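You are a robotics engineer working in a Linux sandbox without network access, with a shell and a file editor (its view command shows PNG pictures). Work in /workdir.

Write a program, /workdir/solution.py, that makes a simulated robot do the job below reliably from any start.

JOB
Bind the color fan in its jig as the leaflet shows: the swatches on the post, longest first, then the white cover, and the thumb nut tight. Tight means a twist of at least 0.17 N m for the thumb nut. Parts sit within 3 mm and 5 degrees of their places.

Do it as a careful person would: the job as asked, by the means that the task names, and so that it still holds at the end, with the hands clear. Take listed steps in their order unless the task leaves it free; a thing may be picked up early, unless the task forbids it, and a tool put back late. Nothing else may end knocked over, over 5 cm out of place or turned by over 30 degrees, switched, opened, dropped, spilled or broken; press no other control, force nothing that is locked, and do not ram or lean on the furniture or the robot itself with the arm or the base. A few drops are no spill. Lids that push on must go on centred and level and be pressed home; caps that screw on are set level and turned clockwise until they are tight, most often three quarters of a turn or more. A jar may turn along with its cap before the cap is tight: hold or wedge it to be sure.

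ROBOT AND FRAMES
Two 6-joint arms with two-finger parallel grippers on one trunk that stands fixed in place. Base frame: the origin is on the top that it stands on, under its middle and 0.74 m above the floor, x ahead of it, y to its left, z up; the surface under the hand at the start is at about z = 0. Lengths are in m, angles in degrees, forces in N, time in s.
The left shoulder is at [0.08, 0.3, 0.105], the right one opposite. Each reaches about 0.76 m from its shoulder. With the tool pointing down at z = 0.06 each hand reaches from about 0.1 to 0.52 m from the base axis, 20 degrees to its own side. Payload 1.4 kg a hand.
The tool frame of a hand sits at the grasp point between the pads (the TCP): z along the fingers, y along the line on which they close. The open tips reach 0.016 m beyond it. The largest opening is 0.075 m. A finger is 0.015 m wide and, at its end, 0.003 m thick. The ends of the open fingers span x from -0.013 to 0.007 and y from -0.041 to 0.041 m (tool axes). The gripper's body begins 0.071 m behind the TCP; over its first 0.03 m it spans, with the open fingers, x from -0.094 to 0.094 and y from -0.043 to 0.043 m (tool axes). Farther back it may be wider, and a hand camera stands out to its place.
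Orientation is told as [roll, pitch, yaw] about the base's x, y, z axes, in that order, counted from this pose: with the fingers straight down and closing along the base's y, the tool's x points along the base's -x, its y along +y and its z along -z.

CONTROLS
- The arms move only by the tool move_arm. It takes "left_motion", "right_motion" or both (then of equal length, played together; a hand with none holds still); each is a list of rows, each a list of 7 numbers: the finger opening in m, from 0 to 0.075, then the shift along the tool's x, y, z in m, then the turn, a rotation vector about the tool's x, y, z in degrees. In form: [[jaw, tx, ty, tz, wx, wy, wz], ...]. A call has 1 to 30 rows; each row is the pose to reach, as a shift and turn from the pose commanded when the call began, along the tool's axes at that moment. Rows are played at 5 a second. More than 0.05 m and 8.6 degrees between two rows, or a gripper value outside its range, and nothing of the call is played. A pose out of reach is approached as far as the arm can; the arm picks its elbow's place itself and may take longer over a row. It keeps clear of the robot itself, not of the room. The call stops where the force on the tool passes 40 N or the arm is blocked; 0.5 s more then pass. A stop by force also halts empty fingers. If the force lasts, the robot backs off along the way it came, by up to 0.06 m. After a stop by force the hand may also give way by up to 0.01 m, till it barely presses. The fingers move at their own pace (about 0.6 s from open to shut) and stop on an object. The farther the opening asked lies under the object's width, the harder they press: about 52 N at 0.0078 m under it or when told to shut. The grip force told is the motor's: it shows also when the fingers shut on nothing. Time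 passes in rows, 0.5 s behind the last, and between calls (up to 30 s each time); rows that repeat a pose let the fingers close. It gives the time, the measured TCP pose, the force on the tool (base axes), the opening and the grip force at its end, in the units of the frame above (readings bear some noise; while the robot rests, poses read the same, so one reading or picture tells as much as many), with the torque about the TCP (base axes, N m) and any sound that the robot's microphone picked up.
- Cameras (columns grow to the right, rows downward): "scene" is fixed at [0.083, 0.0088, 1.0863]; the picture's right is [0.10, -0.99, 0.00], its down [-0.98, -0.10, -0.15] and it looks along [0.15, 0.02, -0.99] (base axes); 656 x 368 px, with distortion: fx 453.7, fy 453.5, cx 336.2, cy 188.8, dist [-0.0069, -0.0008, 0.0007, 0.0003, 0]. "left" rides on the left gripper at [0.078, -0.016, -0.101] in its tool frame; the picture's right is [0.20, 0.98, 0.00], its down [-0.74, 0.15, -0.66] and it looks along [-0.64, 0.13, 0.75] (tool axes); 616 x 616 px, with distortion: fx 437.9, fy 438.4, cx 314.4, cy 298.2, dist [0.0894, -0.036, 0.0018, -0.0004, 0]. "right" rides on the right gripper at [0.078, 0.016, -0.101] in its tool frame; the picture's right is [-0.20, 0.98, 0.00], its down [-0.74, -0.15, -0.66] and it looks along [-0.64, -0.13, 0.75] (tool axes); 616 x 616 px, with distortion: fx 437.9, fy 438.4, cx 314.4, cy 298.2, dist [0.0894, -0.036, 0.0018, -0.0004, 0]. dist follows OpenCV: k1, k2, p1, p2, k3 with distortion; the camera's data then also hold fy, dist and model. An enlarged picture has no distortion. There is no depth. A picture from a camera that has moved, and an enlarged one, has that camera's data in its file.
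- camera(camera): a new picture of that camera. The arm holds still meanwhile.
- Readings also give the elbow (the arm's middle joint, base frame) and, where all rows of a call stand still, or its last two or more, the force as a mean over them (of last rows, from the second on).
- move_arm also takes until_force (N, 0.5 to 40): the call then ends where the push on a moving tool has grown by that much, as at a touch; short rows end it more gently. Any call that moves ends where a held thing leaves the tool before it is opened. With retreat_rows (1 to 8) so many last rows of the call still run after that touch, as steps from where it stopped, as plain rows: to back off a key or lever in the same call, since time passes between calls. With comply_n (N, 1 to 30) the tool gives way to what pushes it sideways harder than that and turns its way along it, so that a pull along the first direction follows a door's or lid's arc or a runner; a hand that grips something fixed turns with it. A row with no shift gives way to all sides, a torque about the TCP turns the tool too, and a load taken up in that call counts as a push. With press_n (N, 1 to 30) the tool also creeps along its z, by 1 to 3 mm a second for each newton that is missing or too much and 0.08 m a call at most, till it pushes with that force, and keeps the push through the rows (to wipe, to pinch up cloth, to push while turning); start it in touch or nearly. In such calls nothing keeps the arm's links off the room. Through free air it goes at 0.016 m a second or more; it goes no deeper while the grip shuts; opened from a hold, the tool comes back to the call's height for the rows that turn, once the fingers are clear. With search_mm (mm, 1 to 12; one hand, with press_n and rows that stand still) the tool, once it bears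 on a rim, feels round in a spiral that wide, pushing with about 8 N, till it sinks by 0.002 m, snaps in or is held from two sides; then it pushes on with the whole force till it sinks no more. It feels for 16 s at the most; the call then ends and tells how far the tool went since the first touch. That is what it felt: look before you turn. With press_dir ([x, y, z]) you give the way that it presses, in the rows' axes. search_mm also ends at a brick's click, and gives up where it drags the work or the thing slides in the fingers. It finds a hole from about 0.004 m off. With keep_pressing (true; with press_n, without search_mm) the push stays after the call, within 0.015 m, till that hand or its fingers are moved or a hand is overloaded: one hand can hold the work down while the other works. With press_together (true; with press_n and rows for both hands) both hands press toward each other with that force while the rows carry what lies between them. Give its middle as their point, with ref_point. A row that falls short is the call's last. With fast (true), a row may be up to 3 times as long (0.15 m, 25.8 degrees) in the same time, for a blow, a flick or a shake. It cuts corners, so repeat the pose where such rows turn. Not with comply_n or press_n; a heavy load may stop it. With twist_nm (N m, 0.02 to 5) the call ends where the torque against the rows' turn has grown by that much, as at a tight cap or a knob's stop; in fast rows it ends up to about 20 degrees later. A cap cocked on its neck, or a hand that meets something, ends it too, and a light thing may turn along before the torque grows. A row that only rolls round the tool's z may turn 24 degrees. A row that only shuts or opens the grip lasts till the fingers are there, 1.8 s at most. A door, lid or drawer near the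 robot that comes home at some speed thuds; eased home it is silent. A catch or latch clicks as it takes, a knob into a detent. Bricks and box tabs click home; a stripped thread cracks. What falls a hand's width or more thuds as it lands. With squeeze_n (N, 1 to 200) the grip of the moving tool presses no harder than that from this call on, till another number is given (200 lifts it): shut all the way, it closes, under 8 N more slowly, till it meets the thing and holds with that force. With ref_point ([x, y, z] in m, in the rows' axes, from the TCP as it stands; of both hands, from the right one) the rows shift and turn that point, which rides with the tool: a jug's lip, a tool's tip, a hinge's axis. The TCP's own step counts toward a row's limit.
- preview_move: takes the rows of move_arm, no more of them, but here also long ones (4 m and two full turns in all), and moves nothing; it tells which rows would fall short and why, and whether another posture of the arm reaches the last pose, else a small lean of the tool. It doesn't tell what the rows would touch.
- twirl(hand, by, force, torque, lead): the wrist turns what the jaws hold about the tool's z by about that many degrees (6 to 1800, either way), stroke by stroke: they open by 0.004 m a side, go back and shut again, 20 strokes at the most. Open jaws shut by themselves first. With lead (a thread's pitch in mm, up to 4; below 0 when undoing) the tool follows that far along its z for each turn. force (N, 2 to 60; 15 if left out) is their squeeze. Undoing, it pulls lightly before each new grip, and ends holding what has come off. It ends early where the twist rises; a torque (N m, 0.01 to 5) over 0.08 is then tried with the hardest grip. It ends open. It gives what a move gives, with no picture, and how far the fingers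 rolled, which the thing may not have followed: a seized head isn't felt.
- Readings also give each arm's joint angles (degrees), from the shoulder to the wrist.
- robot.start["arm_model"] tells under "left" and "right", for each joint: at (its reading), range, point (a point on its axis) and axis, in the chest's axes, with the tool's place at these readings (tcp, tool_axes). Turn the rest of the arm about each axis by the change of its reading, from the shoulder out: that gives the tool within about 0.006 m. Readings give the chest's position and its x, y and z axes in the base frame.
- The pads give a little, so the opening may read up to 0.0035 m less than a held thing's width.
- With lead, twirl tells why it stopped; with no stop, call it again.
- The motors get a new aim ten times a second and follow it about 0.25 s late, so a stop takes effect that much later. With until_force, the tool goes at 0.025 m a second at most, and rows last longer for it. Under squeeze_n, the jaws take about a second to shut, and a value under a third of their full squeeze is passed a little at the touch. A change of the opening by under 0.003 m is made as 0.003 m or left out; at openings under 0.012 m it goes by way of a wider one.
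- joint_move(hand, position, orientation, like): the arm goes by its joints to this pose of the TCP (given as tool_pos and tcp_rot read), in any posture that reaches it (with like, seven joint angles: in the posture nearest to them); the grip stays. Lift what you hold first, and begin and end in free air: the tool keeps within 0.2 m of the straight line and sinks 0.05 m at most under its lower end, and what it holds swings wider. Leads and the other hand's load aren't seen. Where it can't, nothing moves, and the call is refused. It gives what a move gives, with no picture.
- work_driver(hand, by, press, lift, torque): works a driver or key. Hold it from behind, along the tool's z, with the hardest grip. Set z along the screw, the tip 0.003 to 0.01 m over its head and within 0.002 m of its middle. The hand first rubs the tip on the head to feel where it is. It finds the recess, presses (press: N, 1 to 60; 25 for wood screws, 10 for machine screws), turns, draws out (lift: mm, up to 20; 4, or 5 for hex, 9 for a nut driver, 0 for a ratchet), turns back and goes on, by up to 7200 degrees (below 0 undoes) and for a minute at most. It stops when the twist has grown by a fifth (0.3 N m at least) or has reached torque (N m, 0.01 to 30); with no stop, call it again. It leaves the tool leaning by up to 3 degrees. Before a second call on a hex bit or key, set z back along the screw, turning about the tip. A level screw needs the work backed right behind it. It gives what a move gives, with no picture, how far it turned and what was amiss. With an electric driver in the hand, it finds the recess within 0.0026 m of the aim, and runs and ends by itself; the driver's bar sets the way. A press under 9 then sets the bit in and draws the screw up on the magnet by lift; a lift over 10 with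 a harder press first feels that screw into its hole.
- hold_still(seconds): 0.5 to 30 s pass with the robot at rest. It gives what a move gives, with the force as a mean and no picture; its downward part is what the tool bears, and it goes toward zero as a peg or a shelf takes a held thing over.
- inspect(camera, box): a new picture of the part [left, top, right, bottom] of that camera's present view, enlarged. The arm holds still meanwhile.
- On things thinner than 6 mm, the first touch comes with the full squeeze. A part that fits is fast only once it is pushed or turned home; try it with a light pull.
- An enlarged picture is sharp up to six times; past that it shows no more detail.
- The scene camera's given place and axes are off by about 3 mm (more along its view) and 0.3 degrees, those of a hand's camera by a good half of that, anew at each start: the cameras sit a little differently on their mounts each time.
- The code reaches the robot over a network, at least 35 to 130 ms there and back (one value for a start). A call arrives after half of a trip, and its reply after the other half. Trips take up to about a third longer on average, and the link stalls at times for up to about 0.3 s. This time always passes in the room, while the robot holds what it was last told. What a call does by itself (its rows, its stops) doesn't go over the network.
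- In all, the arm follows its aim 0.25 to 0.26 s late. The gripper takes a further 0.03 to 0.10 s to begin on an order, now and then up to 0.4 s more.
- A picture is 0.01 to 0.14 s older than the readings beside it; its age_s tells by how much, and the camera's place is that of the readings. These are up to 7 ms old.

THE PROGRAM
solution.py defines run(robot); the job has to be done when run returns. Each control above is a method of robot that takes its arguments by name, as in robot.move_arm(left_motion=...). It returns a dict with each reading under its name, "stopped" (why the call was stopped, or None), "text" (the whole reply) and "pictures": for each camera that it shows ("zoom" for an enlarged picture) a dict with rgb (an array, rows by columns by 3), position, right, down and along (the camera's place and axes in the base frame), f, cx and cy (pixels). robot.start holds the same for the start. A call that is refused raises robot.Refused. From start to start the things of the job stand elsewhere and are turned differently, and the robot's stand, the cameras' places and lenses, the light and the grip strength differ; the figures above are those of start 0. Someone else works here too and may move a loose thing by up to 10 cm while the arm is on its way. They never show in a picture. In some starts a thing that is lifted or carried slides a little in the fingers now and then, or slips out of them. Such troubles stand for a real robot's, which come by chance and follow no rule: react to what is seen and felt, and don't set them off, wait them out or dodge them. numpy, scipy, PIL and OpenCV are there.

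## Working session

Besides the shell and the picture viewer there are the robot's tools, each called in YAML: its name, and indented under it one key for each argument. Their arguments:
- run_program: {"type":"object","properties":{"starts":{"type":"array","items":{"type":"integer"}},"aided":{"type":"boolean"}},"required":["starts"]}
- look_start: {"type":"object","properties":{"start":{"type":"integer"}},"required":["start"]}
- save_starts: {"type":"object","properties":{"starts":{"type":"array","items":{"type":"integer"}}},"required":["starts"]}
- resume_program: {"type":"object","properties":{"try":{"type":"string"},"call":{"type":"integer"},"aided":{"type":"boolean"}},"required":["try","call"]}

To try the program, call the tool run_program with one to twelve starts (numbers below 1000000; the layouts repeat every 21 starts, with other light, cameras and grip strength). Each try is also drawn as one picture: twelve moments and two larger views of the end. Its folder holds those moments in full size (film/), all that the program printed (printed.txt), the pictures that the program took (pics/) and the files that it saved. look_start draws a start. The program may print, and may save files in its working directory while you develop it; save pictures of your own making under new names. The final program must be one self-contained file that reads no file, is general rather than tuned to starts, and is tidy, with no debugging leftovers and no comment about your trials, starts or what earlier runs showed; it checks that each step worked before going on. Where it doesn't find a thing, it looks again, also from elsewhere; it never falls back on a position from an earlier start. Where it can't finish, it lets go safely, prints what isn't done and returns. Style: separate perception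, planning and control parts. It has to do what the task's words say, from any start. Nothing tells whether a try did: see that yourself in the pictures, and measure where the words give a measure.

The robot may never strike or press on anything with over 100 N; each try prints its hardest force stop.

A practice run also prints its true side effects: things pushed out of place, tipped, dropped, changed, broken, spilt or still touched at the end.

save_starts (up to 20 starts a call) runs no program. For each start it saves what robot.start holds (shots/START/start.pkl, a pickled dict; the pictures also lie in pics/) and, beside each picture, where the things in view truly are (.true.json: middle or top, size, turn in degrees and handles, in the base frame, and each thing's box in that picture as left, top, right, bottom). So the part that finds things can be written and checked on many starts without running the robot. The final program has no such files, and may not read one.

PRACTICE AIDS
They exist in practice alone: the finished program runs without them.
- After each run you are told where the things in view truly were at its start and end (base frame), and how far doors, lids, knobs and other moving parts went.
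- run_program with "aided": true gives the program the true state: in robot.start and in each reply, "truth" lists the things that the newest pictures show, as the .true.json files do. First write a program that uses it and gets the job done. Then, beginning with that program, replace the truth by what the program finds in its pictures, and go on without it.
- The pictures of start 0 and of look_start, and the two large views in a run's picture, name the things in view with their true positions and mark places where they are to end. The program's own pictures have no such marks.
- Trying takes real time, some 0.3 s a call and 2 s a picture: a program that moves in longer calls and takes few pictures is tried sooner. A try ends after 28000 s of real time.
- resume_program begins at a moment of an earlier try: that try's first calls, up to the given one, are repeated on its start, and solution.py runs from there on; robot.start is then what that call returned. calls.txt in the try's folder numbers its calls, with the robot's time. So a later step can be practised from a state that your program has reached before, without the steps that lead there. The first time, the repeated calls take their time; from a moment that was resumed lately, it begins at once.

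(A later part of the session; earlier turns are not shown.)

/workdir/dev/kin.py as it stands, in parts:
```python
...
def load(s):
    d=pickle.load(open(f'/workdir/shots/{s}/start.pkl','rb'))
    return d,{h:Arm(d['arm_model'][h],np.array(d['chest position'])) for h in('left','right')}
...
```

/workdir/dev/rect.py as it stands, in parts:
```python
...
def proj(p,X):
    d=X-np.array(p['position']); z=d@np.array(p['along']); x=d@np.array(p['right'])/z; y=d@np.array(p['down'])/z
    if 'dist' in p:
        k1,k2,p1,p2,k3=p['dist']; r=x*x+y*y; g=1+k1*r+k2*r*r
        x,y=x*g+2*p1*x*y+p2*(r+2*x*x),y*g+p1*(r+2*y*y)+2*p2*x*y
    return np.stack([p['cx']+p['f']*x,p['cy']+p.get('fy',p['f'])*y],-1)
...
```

run_program:
  starts: [0,2,12]
  aided: true

```text
start 0: the program ran to its end; ended at 76 s after 110 calls; force stops 0; side effects: none; picture: runs/005_start0/film.png
truly, at the start (base frame, m): red swatch middle [0.441, -0.379, 0.014], turned -95.0 degrees; orange swatch middle [0.342, 0.127, 0.014], turned -81.0 degrees; yellow swatch middle [0.207, 0.106, 0.014], turned -81.0 degrees; green swatch middle [0.509, -0.385, 0.014], turned -95.0 degrees; blue swatch middle [0.274, 0.116, 0.014], turned -81.0 degrees; fan front cover middle [0.374, -0.373, 0.014], turned -95.0 degrees; thumb nut middle [0.456, -0.057, 0.008], turned 171.0 degrees; drying rest middle [0.441, -0.379, 0.006], turned -95.0 degrees; fan back cover middle [0.318, -0.1, 0.028], turned -90.0 degrees; drying rest middle [0.274, 0.116, 0.006], turned -81.0 degrees; fan leaflet middle [0.602, -0.032, 0.133], turned -93.0 degrees
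truly, at the end (base frame, m): red swatch middle [0.441, -0.379, 0.014], turned -95.0 degrees; orange swatch middle [0.342, 0.127, 0.014], turned -81.0 degrees; yellow swatch middle [0.207, 0.106, 0.014], turned -81.0 degrees; green swatch middle [0.509, -0.385, 0.014], turned -95.0 degrees; fan front cover middle [0.374, -0.373, 0.014], turned -95.0 degrees; thumb nut middle [0.456, -0.057, 0.008], turned 171.0 degrees; fan back cover middle [0.318, -0.1, 0.028], turned -90.0 degrees; drying rest middle [0.274, 0.116, 0.006], turned -81.0 degrees; drying rest middle [0.441, -0.379, 0.006], turned -95.0 degrees; fan leaflet middle [0.602, -0.032, 0.133], turned -93.0 degrees
0. ] F [-2.0, -0.5, -1.0] q [48.7, 29.6, 0.0, 79.1, 71.0, 89.8, -41.2] 0.05 0.1 None []
 t53.4 cmd [ 0.3248 -0.0413  0.0716] err mm [-0.1  0.5  1. ] deg [ 0.2 -0.   0. ] F [-1.8, -1.4, -1.8] q [48.8, 29.6, 0.0, 79.1, 71.2, 89.8, -41.2] 0.05 0.1 None []
 t54.5 cmd [ 0.3248 -0.0413  0.0716] err mm [-0.1  0.5  1. ] deg [ 0.2 -0.   0. ] F [-1.1, -0.4, 0.3] q [48.8, 29.6, 0.0, 79.0, 71.2, 89.8, -41.2] 0.05 0.1 None []
 t55.6 cmd [ 0.3245 -0.0419  0.0725] err mm [0.2 1.  0. ] deg [ 0.2 -0.   0. ] F [-1.3, -0.2, 0.0] q [48.8, 29.6, 0.0, 79.1, 71.2, 89.8, -41.2] 0.05 0.0 None []
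 t56.7 cmd [ 0.3243 -0.0417  0.0723] err mm [ 0.   0.7 -0.1] deg [ 0.2 -0.   0. ] F [0.7, 0.6, -0.6] q [48.8, 29.6, 0.0, 79.1, 71.2, 89.8, -41.2] 0.05 0.0 None []
 t57.8 cmd [ 0.3251 -0.041   0.0727] err mm [-1.   0.9  1.4] deg [0.2 0.  0.1] F [2.5, 3.2, 1.2] q [48.9, 29.6, 0.0, 78.7, 71.5, 89.8, -41.2] 0.05 0.1 None []
 t58.9 cmd [ 0.3251 -0.041   0.0727] err mm [-0.5  0.4  1.2] deg [ 0.2 -0.   0. ] F [0.4, -0.2, -0.5] q [48.8, 29.6, 0.0, 78.7, 71.5, 89.8, -41.2] 0.05 0.2 None []
 t62.1 cmd [ 0.3  -0.4   0.12] err mm [-0.9 -0.2 -0.1] deg [0.  0.  0.1] F [2.7, -0.4, -0.5] q [-19.5, 6.2, 0.0, 99.2, 74.6, 90.0, -19.6] 0.05 0.1 None []
 t65.3 cmd [ 0.318 -0.025  0.12 ] err mm [1.  0.9 1.5] deg [ 0.  -0.1  0.2] F [-5.9, 6.1, -3.6] q [48.7, 21.0, 0.0, 80.6, 58.9, 74.0, -38.4] 0.0751 0.1 None []
 t66.3 cmd [ 0.318 -0.045  0.07 ] err mm [2.3 1.5 2.6] deg [-0.2 -0.1  0.1] F [3.9, -3.6, 2.2] q [50.2, 24.9, 0.0, 86.4, 48.8, 74.3, -36.9] 0.0751 0.1 None []
 t67.5 cmd [ 0.318 -0.045  0.07 ] err mm [ 0.   0.2 -0.1] deg [ 0.3 -0.1 -0.1] F [4.8, -4.3, 2.0] q [48.0, 19.0, 0.0, 97.9, 35.9, 67.6, -36.7] 0.0751 0.1 None []
 t69.0 cmd [ 0.318 -0.045  0.07 ] err mm [0.  0.4 0.4] deg [-0.3 -0.3 -0. ] F [-3.2, 5.5, -2.4] q [53.1, 32.3, 0.0, 74.6, 60.7, 81.1, -36.0] 0.0751 0.1 None []
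 t71.0 cmd [ 0.318 -0.045  0.07 ] err mm [ 0.5  0.5 -0.9] deg [ 0.3  0.3 -0.1] F [1.0, 0.2, -0.2] q [53.3, 22.8, 0.0, 90.7, 42.0, 91.4, 3.0] 0.0751 0.1 None []
 t72.6 cmd [ 0.318 -0.045  0.07 ] err mm [ 0.5  0.5 -0.9] deg [ 0.3  0.3 -0.1] F [1.7, -1.0, 0.9] q [53.3, 22.8, 0.0, 90.7, 42.0, 91.3, 3.0] 0.0751 0.0 None []
 t74.3 cmd [ 0.318 -0.045  0.07 ] err mm [-0.7  1.4 -1.6] deg [ 0.2  0.2 -0. ] F [-0.1, 0.9, -1.2] q [53.4, 22.4, 0.0, 91.4, 41.6, 91.4, 3.1] 0.0337 0.1 None []
 t76.0 cmd [ 0.318 -0.045  0.07 ] err mm [-0.3  1.5 -1.6] deg [ 0.1  0.4 -0. ] F [-0.6, 0.0, -0.4] q [53.3, 22.4, 0.0, 91.4, 41.6, 91.1, 3.1] 0.0 40.2 None []

start 2: the program ran to its end; ended at 77 s after 110 calls; force stops 0; side effects: none; picture: runs/005_start2/film.png
truly, at the start (base frame, m): red swatch middle [0.224, -0.334, 0.014], turned -111.0 degrees; orange swatch middle [0.313, 0.153, 0.014], turned -94.0 degrees; yellow swatch middle [0.178, 0.162, 0.014], turned -94.0 degrees; green swatch middle [0.288, -0.358, 0.014], turned -111.0 degrees; blue swatch middle [0.245, 0.158, 0.014], turned -94.0 degrees; fan front cover middle [0.161, -0.31, 0.014], turned -111.0 degrees; thumb nut middle [0.459, -0.017, 0.008], turned 5.0 degrees; drying rest middle [0.224, -0.334, 0.006], turned -111.0 degrees; drying rest middle [0.245, 0.158, 0.006], turned -94.0 degrees; fan back cover middle [0.318, -0.1, 0.028], turned -90.0 degrees; fan leaflet middle [0.616, -0.053, 0.133], turned -98.0 degrees
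truly, at the end (base frame, m): red swatch middle [0.224, -0.334, 0.014], turned -111.0 degrees; orange swatch middle [0.313, 0.153, 0.014], turned -94.0 degrees; yellow swatch middle [0.178, 0.162, 0.014], turned -94.0 degrees; green swatch middle [0.288, -0.358, 0.014], turned -111.0 degrees; blue swatch middle [0.245, 0.158, 0.014], turned -94.0 degrees; fan front cover middle [0.161, -0.31, 0.014], turned -111.0 degrees; thumb nut middle [0.459, -0.017, 0.008], turned 5.0 degrees; fan back cover middle [0.318, -0.1, 0.028], turned -90.0 degrees; drying rest middle [0.224, -0.334, 0.006], turned -111.0 degrees; drying rest middle [0.245, 0.158, 0.006], turned -94.0 degrees; fan leaflet middle [0.616, -0.053, 0.133], turned -98.0 degrees
 [3.2, 2.8, 0.7] q [48.7, 29.6, 0.0, 79.2, 70.9, 89.9, -41.4] 0.0498 0.0 None []
 t53.7 cmd [ 0.3248 -0.0413  0.0716] err mm [ 0.8 -0.1  0.1] deg [0.2 0.  0.1] F [0.4, 0.3, 0.1] q [48.7, 29.6, 0.0, 79.2, 71.0, 89.9, -41.4] 0.0498 0.1 None []
 t54.8 cmd [ 0.3248 -0.0413  0.0716] err mm [ 0.8 -0.1  0.1] deg [0.2 0.  0.1] F [-0.4, 0.1, 0.2] q [48.7, 29.6, 0.0, 79.2, 71.0, 89.9, -41.4] 0.0498 0.1 None []
 t55.9 cmd [ 0.3245 -0.0419  0.0725] err mm [ 0.8  0.2 -0.7] deg [0.1 0.  0.1] F [-0.8, -0.6, 0.2] q [48.7, 29.6, 0.0, 79.2, 71.1, 89.9, -41.4] 0.0498 0.1 None []
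 t57.0 cmd [ 0.3243 -0.0417  0.0723] err mm [0.4 0.4 0.3] deg [0.1 0.  0.1] F [1.5, 1.9, 1.4] q [48.8, 29.6, 0.0, 79.1, 71.3, 89.9, -41.3] 0.0498 0.0 None []
 t58.1 cmd [ 0.3251 -0.041   0.0727] err mm [ 0.1 -0.7 -0.3] deg [0.1 0.1 0.1] F [-1.2, 0.0, -0.8] q [48.7, 29.7, 0.0, 79.0, 71.3, 89.9, -41.4] 0.0498 0.0 None []
 t59.2 cmd [ 0.3251 -0.041   0.0727] err mm [ 0.1 -0.7 -0.3] deg [0.1 0.1 0.1] F [-0.9, -0.8, -0.3] q [48.7, 29.7, 0.0, 79.0, 71.3, 89.9, -41.4] 0.0498 0.0 None []
 t62.7 cmd [ 0.3  -0.4   0.12] err mm [-0.7 -1.  -0.8] deg [-0.2  0.   0. ] F [-5.5, 1.0, -3.5] q [-19.5, 6.2, 0.0, 99.4, 74.4, 90.2, -19.6] 0.0498 0.1 None []
 t65.8 cmd [ 0.318 -0.025  0.12 ] err mm [0.6 2.1 0.2] deg [ 0.1  0.  -0. ] F [-4.4, 3.4, -2.2] q [48.5, 20.9, 0.0, 81.1, 58.8, 73.8, -38.7] 0.0749 0.1 None []
 t66.8 cmd [ 0.318 -0.045  0.07 ] err mm [ 0.8 -0.3  2.1] deg [-0.3 -0.1 -0.3] F [-4.3, 4.8, -0.7] q [50.5, 25.0, 0.0, 86.4, 48.6, 74.2, -37.0] 0.0749 0.1 None []
 t68.1 cmd [ 0.318 -0.045  0.07 ] err mm [ 0.9 -0.8 -0.8] deg [-0.  -0.1 -0.4] F [3.7, -4.0, 1.1] q [47.9, 19.2, 0.0, 97.9, 35.6, 67.3, -36.9] 0.0749 0.0 None []
 t69.7 cmd [ 0.318 -0.045  0.07 ] err mm [-0.1  0.5  1.8] deg [-0.2 -0.2 -0.1] F [-5.0, 7.6, -2.6] q [53.1, 32.3, 0.0, 74.3, 61.1, 81.0, -36.0] 0.0749 0.0 None []
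 t71.7 cmd [ 0.318 -0.045  0.07 ] err mm [ 0.3 -0.2 -1.8] deg [-0.   0.2 -0.1] F [1.8, -3.0, 0.3] q [53.3, 22.6, 0.0, 91.2, 41.3, 91.2, 3.0] 0.0749 0.1 None []
 t73.4 cmd [ 0.318 -0.045  0.07 ] err mm [ 0.1 -0.3 -2. ] deg [-0.   0.2 -0.2] F [1.0, -0.7, 0.1] q [53.4, 22.6, 0.0, 91.2, 41.4, 91.2, 3.0] 0.0749 0.0 None []
 t75.1 cmd [ 0.318 -0.045  0.07 ] err mm [-0.4  0.5 -1.7] deg [ 0.2  0.3 -0.1] F [0.4, 0.5, -1.4] q [53.4, 22.6, 0.0, 91.1, 41.7, 91.3, 3.0] 0.0337 0.1 None []
 t76.8 cmd [ 0.318 -0.045  0.07 ] err mm [-0.3  0.4 -1.6] deg [ 0.3  0.1 -0.2] F [-0.1, -0.3, -0.6] q [53.5, 22.6, 0.0, 91.1, 41.7, 91.5, 3.0] 0.0 43.6 None []

start 12: the program ran to its end; ended at 74 s after 110 calls; force stops 0; side effects: none; picture: runs/005_start12/film.png
truly, at the start (base frame, m): red swatch middle [0.247, -0.358, 0.014], turned -81.0 degrees; orange swatch middle [0.324, 0.136, 0.014], turned -82.0 degrees; yellow swatch middle [0.189, 0.117, 0.014], turned -82.0 degrees; green swatch middle [0.314, -0.348, 0.014], turned -81.0 degrees; blue swatch middle [0.256, 0.127, 0.014], turned -82.0 degrees; fan front cover middle [0.18, -0.368, 0.014], turned -81.0 degrees; thumb nut middle [0.386, 0.018, 0.008], turned -57.0 degrees; drying rest middle [0.247, -0.358, 0.006], turned -81.0 degrees; fan leaflet middle [0.563, -0.118, 0.133], turned -89.0 degrees; drying rest middle [0.256, 0.127, 0.006], turned -82.0 degrees; fan back cover middle [0.268, -0.1, 0.028], turned -90.0 degrees
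truly, at the end (base frame, m): red swatch middle [0.247, -0.358, 0.014], turned -81.0 degrees; orange swatch middle [0.324, 0.136, 0.014], turned -82.0 degrees; yellow swatch middle [0.189, 0.117, 0.014], turned -82.0 degrees; green swatch middle [0.314, -0.348, 0.014], turned -81.0 degrees; fan front cover middle [0.18, -0.368, 0.014], turned -81.0 degrees; thumb nut middle [0.386, 0.018, 0.008], turned -57.0 degrees; fan back cover middle [0.268, -0.1, 0.028], turned -90.0 degrees; drying rest middle [0.247, -0.358, 0.006], turned -81.0 degrees; drying rest middle [0.256, 0.127, 0.006], turned -82.0 degrees; fan leaflet middle [0.563, -0.118, 0.133], turned -89.0 degrees
, 0.1, 0.5] q [54.6, 22.6, 0.0, 89.7, 67.5, 90.0, -35.3] 0.0495 0.1 None []
 t52.1 cmd [ 0.2748 -0.0413  0.0716] err mm [ 0.3  0.6 -0.7] deg [ 0.2 -0.2 -0. ] F [0.5, 0.2, -0.1] q [54.7, 22.6, 0.0, 89.7, 67.4, 90.0, -35.3] 0.0495 0.0 None []
 t53.2 cmd [ 0.2748 -0.0413  0.0716] err mm [ 0.3  0.6 -0.7] deg [ 0.2 -0.2 -0. ] F [-0.1, 1.0, 0.1] q [54.7, 22.6, 0.0, 89.7, 67.4, 90.0, -35.3] 0.0495 0.0 None []
 t54.2 cmd [ 0.2745 -0.0419  0.0725] err mm [ 0.3  0.4 -1.1] deg [ 0.   0.  -0.1] F [-0.5, -0.8, -0.7] q [54.6, 22.6, 0.0, 89.7, 67.7, 90.0, -35.3] 0.0495 0.2 None []
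 t55.3 cmd [ 0.2743 -0.0417  0.0723] err mm [ 0.5  0.2 -0.9] deg [ 0.   0.  -0.1] F [-0.8, 1.0, -0.1] q [54.6, 22.6, 0.0, 89.7, 67.7, 90.0, -35.3] 0.0495 0.1 None []
 t56.3 cmd [ 0.2751 -0.041   0.0727] err mm [ 0.1 -0.4 -0.8] deg [-0.  -0.1 -0.1] F [-1.6, -1.2, -0.2] q [54.6, 22.6, 0.0, 89.5, 67.8, 90.0, -35.4] 0.0495 0.1 None []
 t57.4 cmd [ 0.2751 -0.041   0.0727] err mm [ 0.1 -0.4 -0.8] deg [ 0.1 -0.1 -0.1] F [-0.2, -1.0, -0.5] q [54.6, 22.6, 0.0, 89.5, 67.8, 90.0, -35.4] 0.0495 0.1 None []
 t60.6 cmd [ 0.3  -0.4   0.12] err mm [ 0.6 -1.1  0.7] deg [-0.2  0.   0. ] F [-0.9, 0.5, -0.1] q [-19.4, 6.4, 0.0, 98.9, 74.7, 90.2, -19.4] 0.0495 0.1 None []
 t63.7 cmd [ 0.268 -0.025  0.12 ] err mm [0.3 3.4 0.6] deg [0.1 0.2 0.3] F [1.0, -0.9, 2.1] q [54.4, 13.2, 0.0, 91.1, 55.0, 75.8, -32.6] 0.075 0.2 None []
 t64.6 cmd [ 0.268 -0.045  0.07 ] err mm [-0.4  1.8  2.7] deg [-0.2  0.2  0. ] F [-0.8, -1.8, 2.6] q [56.3, 17.7, 0.0, 96.5, 44.5, 76.2, -31.1] 0.075 0.0 None []
 t65.8 cmd [ 0.268 -0.045  0.07 ] err mm [-0.8 -0.3 -0.6] deg [ 0.1 -0.1 -0.1] F [3.4, -7.2, 1.7] q [54.1, 11.9, 0.0, 107.5, 31.2, 70.3, -30.9] 0.075 0.1 None []
 t67.1 cmd [ 0.268 -0.045  0.07 ] err mm [0.2 1.  2.3] deg [-0.1  0.  -0.1] F [-4.3, 9.0, -2.4] q [58.7, 25.5, 0.0, 84.3, 57.1, 82.2, -30.4] 0.075 0.0 None []
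 t69.3 cmd [ 0.268 -0.045  0.07 ] err mm [ 0.6  1.6 -0.6] deg [ 0.1  0.2 -0.1] F [-4.0, 6.0, -1.2] q [59.4, 16.5, 0.0, 99.2, 39.9, 93.8, 8.5] 0.075 0.0 None []
 t70.8 cmd [ 0.268 -0.045  0.07 ] err mm [-0.1  1.2 -0.3] deg [ 0.1  0.2 -0.2] F [-0.4, 1.0, -1.1] q [59.5, 16.5, 0.0, 99.1, 39.9, 93.8, 8.4] 0.075 0.0 None []
 t72.5 cmd [ 0.268 -0.045  0.07 ] err mm [-0.3  0.9  0.6] deg [0.  0.3 0.1] F [-0.6, 1.5, -0.9] q [59.5, 16.5, 0.0, 98.9, 40.1, 93.9, 8.8] 0.0341 0.1 None []
 t74.2 cmd [ 0.268 -0.045  0.07 ] err mm [0.  0.5 0.6] deg [0.1 0.1 0.1] F [0.8, 0.6, 0.5] q [59.6, 16.5, 0.0, 99.0, 39.9, 94.1, 8.8] 0.0 37.9 None []
```

```bash
cd /workdir; cat > dev/x1.py <<'E'
import pickle,cv2,numpy as np
L=pickle.load(open('runs/005_start0/log.pkl','rb'))
J=[e for e in L if e['tag']=='J']
ims=[]
for e in [J[0],J[2],J[4],J[5],J[6],J[7]]:
    im=((e['pic']['rgb']/255.)**0.6*255).astype(np.uint8)[...,::-1].copy()
    for k in range(0,616,50):
        for j in range(0,616,50): cv2.circle(im,(k,j),1,(0,0,255),-1)
    ims.append(im); print(e['hand'],e['read'][e['hand']+'_finger_gap'])
cv2.imwrite('m.png',np.vstack([np.hstack(ims[:3]),np.hstack(ims[3:])]))
E
python3 dev/x1.py
```

```text
right 0.0751
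right 0.034
right 0.0
left 0.0751
left 0.0337
left 0.0
```

View /workdir/m.png

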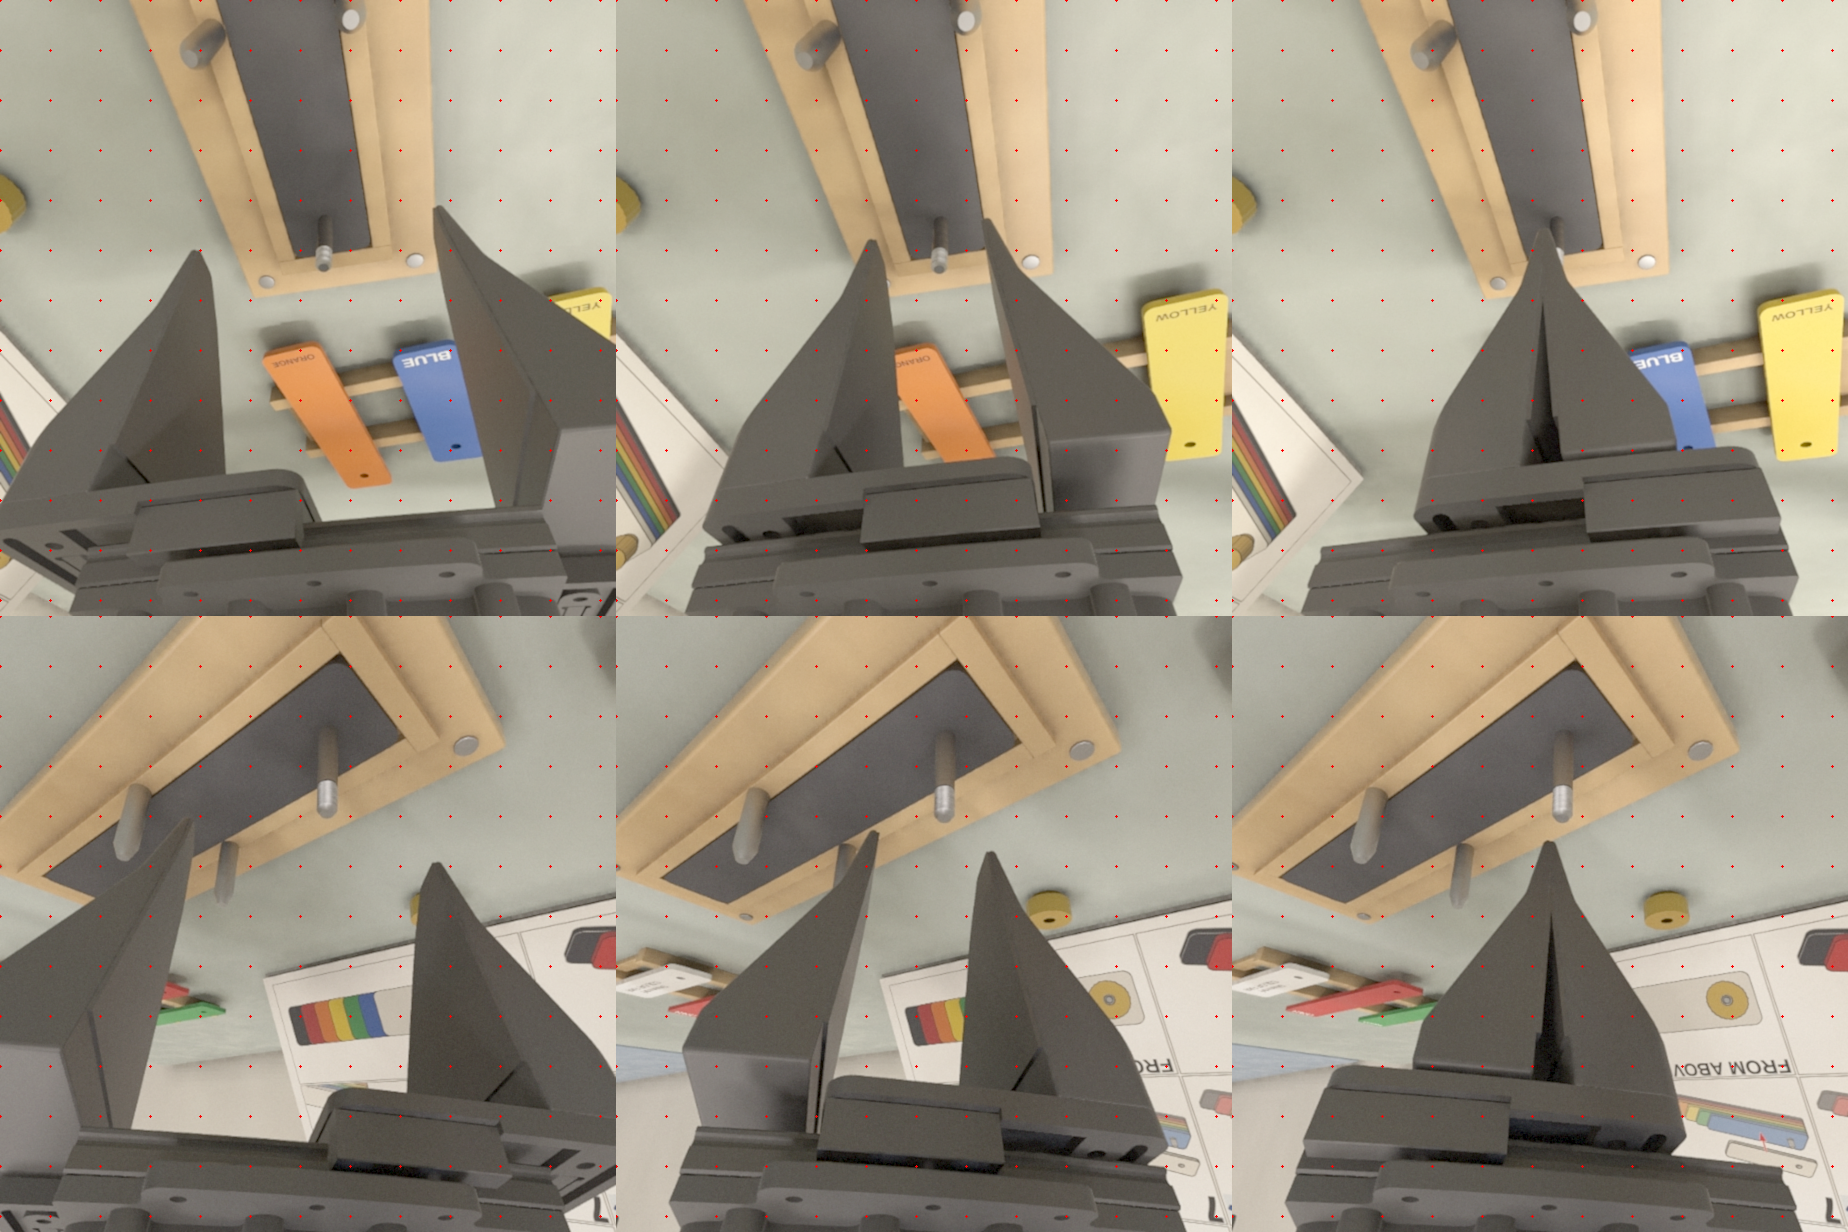

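```bash
cd /workdir; cat > dev/x2.py <<'E'
import pickle,cv2,numpy as np
from scipy.spatial.transform import Rotation as Rot
from scipy.optimize import least_squares
import sys; sys.path.insert(0,'dev')
from rect import proj
np.set_printoptions(precision=4,suppress=True,linewidth=200)
R0=np.diag([-1.,1,-1])
L=pickle.load(open('runs/005_start0/log.pkl','rb'))
J=[e for e in L if e['tag']=='J']
e=J[0];p=e['pic'];r=e['read']
R=Rot.from_euler('xyz',r['right_tcp_rot'],degrees=True).as_matrix()@R0;t=np.array(r['right_tool_pos'])
cam=dict(p);cam['position']=R.T@(p['position']-t)
for k in('right','down','along'): cam[k]=R.T@p[k]
print([cam[k] for k in('position','right','down','along')])
def tri(name,sg,obs):
    f=lambda X:np.concatenate([proj(cam,X+[0,sg*g/2000,0])-np.array(u) for g,u in obs.items()])
    s=least_squares(f,[0,0,0.]);print(name,s.x*1000,np.abs(s.fun).max().round(1))
tri('tipL',-1,{75:(195,251),34:(256,241),0:(311,231)})
tri('tipR',1,{75:(439,206),34:(373,219),0:(315,230)})
tri('kneeL',-1,{75:(155,312),34:(225,300),0:(287,292)})
tri('kneeR',1,{75:(482,262),34:(402,277),0:(335,288)})
tri('baseL',-1,{75:(42,428),34:(135,412),0:(214,398)})
tri('base2L',-1,{75:(3,495),34:(103,480),0:(197,463)})
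tri('innerkneeL',-1,{75:(211,277),34:(271,266)})
tri('cornerR',1,{75:(560,428),34:(430,440),0:(326,450)})
tri('cornerRo',1,{34:(555,431),0:(442,442)})
tri('slotL',-1,{75:(115,446),34:(213,432)})
# tips across starts
for s in range(20):
    d=pickle.load(open(f'shots/{s}/start.pkl','rb')); out=[]
    for h in('left','right'):
        p=d['pictures'][h]; R=Rot.from_euler('xyz',d[h+'_tcp_rot'],degrees=True).as_matrix()@R0;t=np.array(d[h+'_tool_pos'])
        g=p['rgb'].astype(float).mean(2); g=cv2.GaussianBlur(g,(0,0),0.8)
        for u in((190,437) if h=='left' else (195,439)):
            w=g[170:290,u-25:u+25]; m=w<0.5*(np.median(w[:15])+np.percentile(w,3))
            ys,xs=np.nonzero(m); y=ys.min(); out.append((int(u-25+xs[ys<=y+1].mean()),int(170+y)))
        out.append(((R.T@(p['position']-t))*1000).round(1).tolist())
    print(s,out,p['cx'],p['cy'],p['dist'][:2])
E
python3 dev/x2.py
```

```text
[array([ 0.0771,  0.0158, -0.0999]), array([-0.2029,  0.9793, -0.0009]), array([-0.7376, -0.1535, -0.6576]), array([-0.644 , -0.1327,  0.7534])]
tipL [ 5.7559 -0.075  15.0841] 1.1
tipR [ 5.1328  1.5913 16.6375] 2.2
kneeL [ 4.1828 -6.8417 -9.9601] 0.9
kneeR [  3.1035   6.4074 -10.1808] 1.7
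baseL [  8.1379 -19.0923 -45.9715] 2.6
base2L [  7.9452 -20.0384 -59.6639] 3.9
innerkneeL [-4.3242  1.6994 14.3239] 0.5
cornerR [  8.2419   3.896  -59.6906] 2.2
cornerRo [  9.2957  22.9566 -60.8341] 0.4
slotL [  5.3078  -2.376  -51.3403] 0.3
0 [(186, 201), (436, 246), [77.7, -16.6, -100.8], (217, 170), (439, 205), [77.1, 16.7, -100.4]] 314.4 298.2 [ 0.0894 -0.036 ]
1 [(195, 204), (442, 250), [78.2, -15.8, -100.6], (218, 230), (442, 203), [77.2, 15.3, -99.9]] 314.4 298.2 [ 0.0894 -0.036 ]
2 [(189, 210), (432, 253), [77.9, -16.3, -100.9], (193, 258), (443, 214), [77.1, 16.3, -100.2]] 314.4 298.2 [ 0.0894 -0.036 ]
3 [(165, 191), (435, 252), [77.1, -16.2, -100.7], (201, 170), (442, 205), [78.1, 16.2, -100.3]] 314.4 298.2 [ 0.0894 -0.036 ]
4 [(185, 210), (435, 254), [78.0, -15.8, -100.8], (194, 248), (462, 183), [77.5, 15.8, -100.0]] 314.4 298.2 [ 0.0894 -0.036 ]
5 [(188, 212), (432, 255), [78.1, -15.9, -100.6], (204, 237), (439, 209), [76.9, 15.7, -99.8]] 314.4 298.2 [ 0.0894 -0.036 ]
6 [(189, 211), (432, 254), [77.3, -16.5, -101.1], (196, 253), (459, 179), [78.1, 16.8, -100.0]] 314.4 298.2 [ 0.0894 -0.036 ]
7 [(187, 203), (437, 248), [78.0, -15.8, -100.8], (187, 174), (446, 204), [77.2, 15.9, -100.4]] 314.4 298.2 [ 0.0894 -0.036 ]
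8 [(183, 211), (434, 256), [78.0, -16.5, -100.7], (193, 247), (445, 202), [77.3, 16.4, -100.4]] 314.4 298.2 [ 0.0894 -0.036 ]
9 [(188, 206), (440, 251), [77.6, -15.4, -100.9], (171, 209), (448, 170), [77.5, 15.6, -100.5]] 314.4 298.2 [ 0.0894 -0.036 ]
10 [(183, 210), (442, 256), [77.4, -16.0, -101.0], (185, 170), (444, 210), [78.2, 16.2, -100.1]] 314.4 298.2 [ 0.0894 -0.036 ]
11 [(181, 206), (432, 252), [77.5, -16.7, -100.9], (216, 228), (437, 208), [77.6, 16.8, -100.2]] 314.4 298.2 [ 0.0894 -0.036 ]
12 [(188, 207), (438, 252), [77.3, -15.3, -100.7], (194, 252), (441, 208), [77.7, 15.8, -100.2]] 314.4 298.2 [ 0.0894 -0.036 ]
13 [(183, 212), (437, 257), [78.0, -16.2, -100.6], (197, 247), (439, 172), [77.1, 16.2, -100.5]] 314.4 298.2 [ 0.0894 -0.036 ]
14 [(186, 205), (439, 251), [77.3, -16.0, -100.5], (199, 170), (441, 210), [78.2, 16.9, -100.2]] 314.4 298.2 [ 0.0894 -0.036 ]
15 [(179, 205), (432, 250), [78.2, -16.1, -100.7], (196, 244), (446, 201), [77.3, 16.3, -99.9]] 314.4 298.2 [ 0.0894 -0.036 ]
16 [(185, 213), (434, 257), [78.0, -15.2, -100.8], (194, 248), (440, 204), [77.8, 15.4, -100.1]] 314.4 298.2 [ 0.0894 -0.036 ]
17 [(181, 202), (430, 246), [77.4, -16.7, -100.9], (179, 185), (444, 206), [77.7, 16.9, -100.0]] 314.4 298.2 [ 0.0894 -0.036 ]
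18 [(192, 208), (443, 253), [78.3, -16.0, -100.5], (216, 243), (415, 170), [77.2, 15.9, -100.1]] 314.4 298.2 [ 0.0894 -0.036 ]
19 [(187, 205), (437, 250), [77.1, -16.3, -100.9], (205, 173), (447, 203), [78.1, 16.2, -100.0]] 314.4 298.2 [ 0.0894 -0.036 ]
```

```bash
cd /workdir; cat > dev/x3.py <<'E'
import pickle,cv2,numpy as np
L=pickle.load(open('runs/005_start2/log.pkl','rb'))
Z=[e for e in L if e['tag'] in('Rz','Lz')]
print(len(Z),{k:v for k,v in Z[0]['pic'].items() if k!='rgb'})
ims=[Z[i]['pic']['rgb'][...,::-1] for i in(0,2,4,6,7,9)]
cv2.imwrite('m.png',np.vstack([np.hstack(ims[:3]),np.hstack(ims[3:])]))
E
python3 dev/x3.py
```

```text
13 {'position': array([ 0.3035, -0.123 ,  0.1715]), 'right': array([-0.9787,  0.2052,  0.0022]), 'down': array([0.1561, 0.7374, 0.6571]), 'along': array([ 0.1332,  0.6435, -0.7538]), 'f': 804.1, 'cx': 315.6, 'cy': 535.5, 'age_s': 0.021}
```

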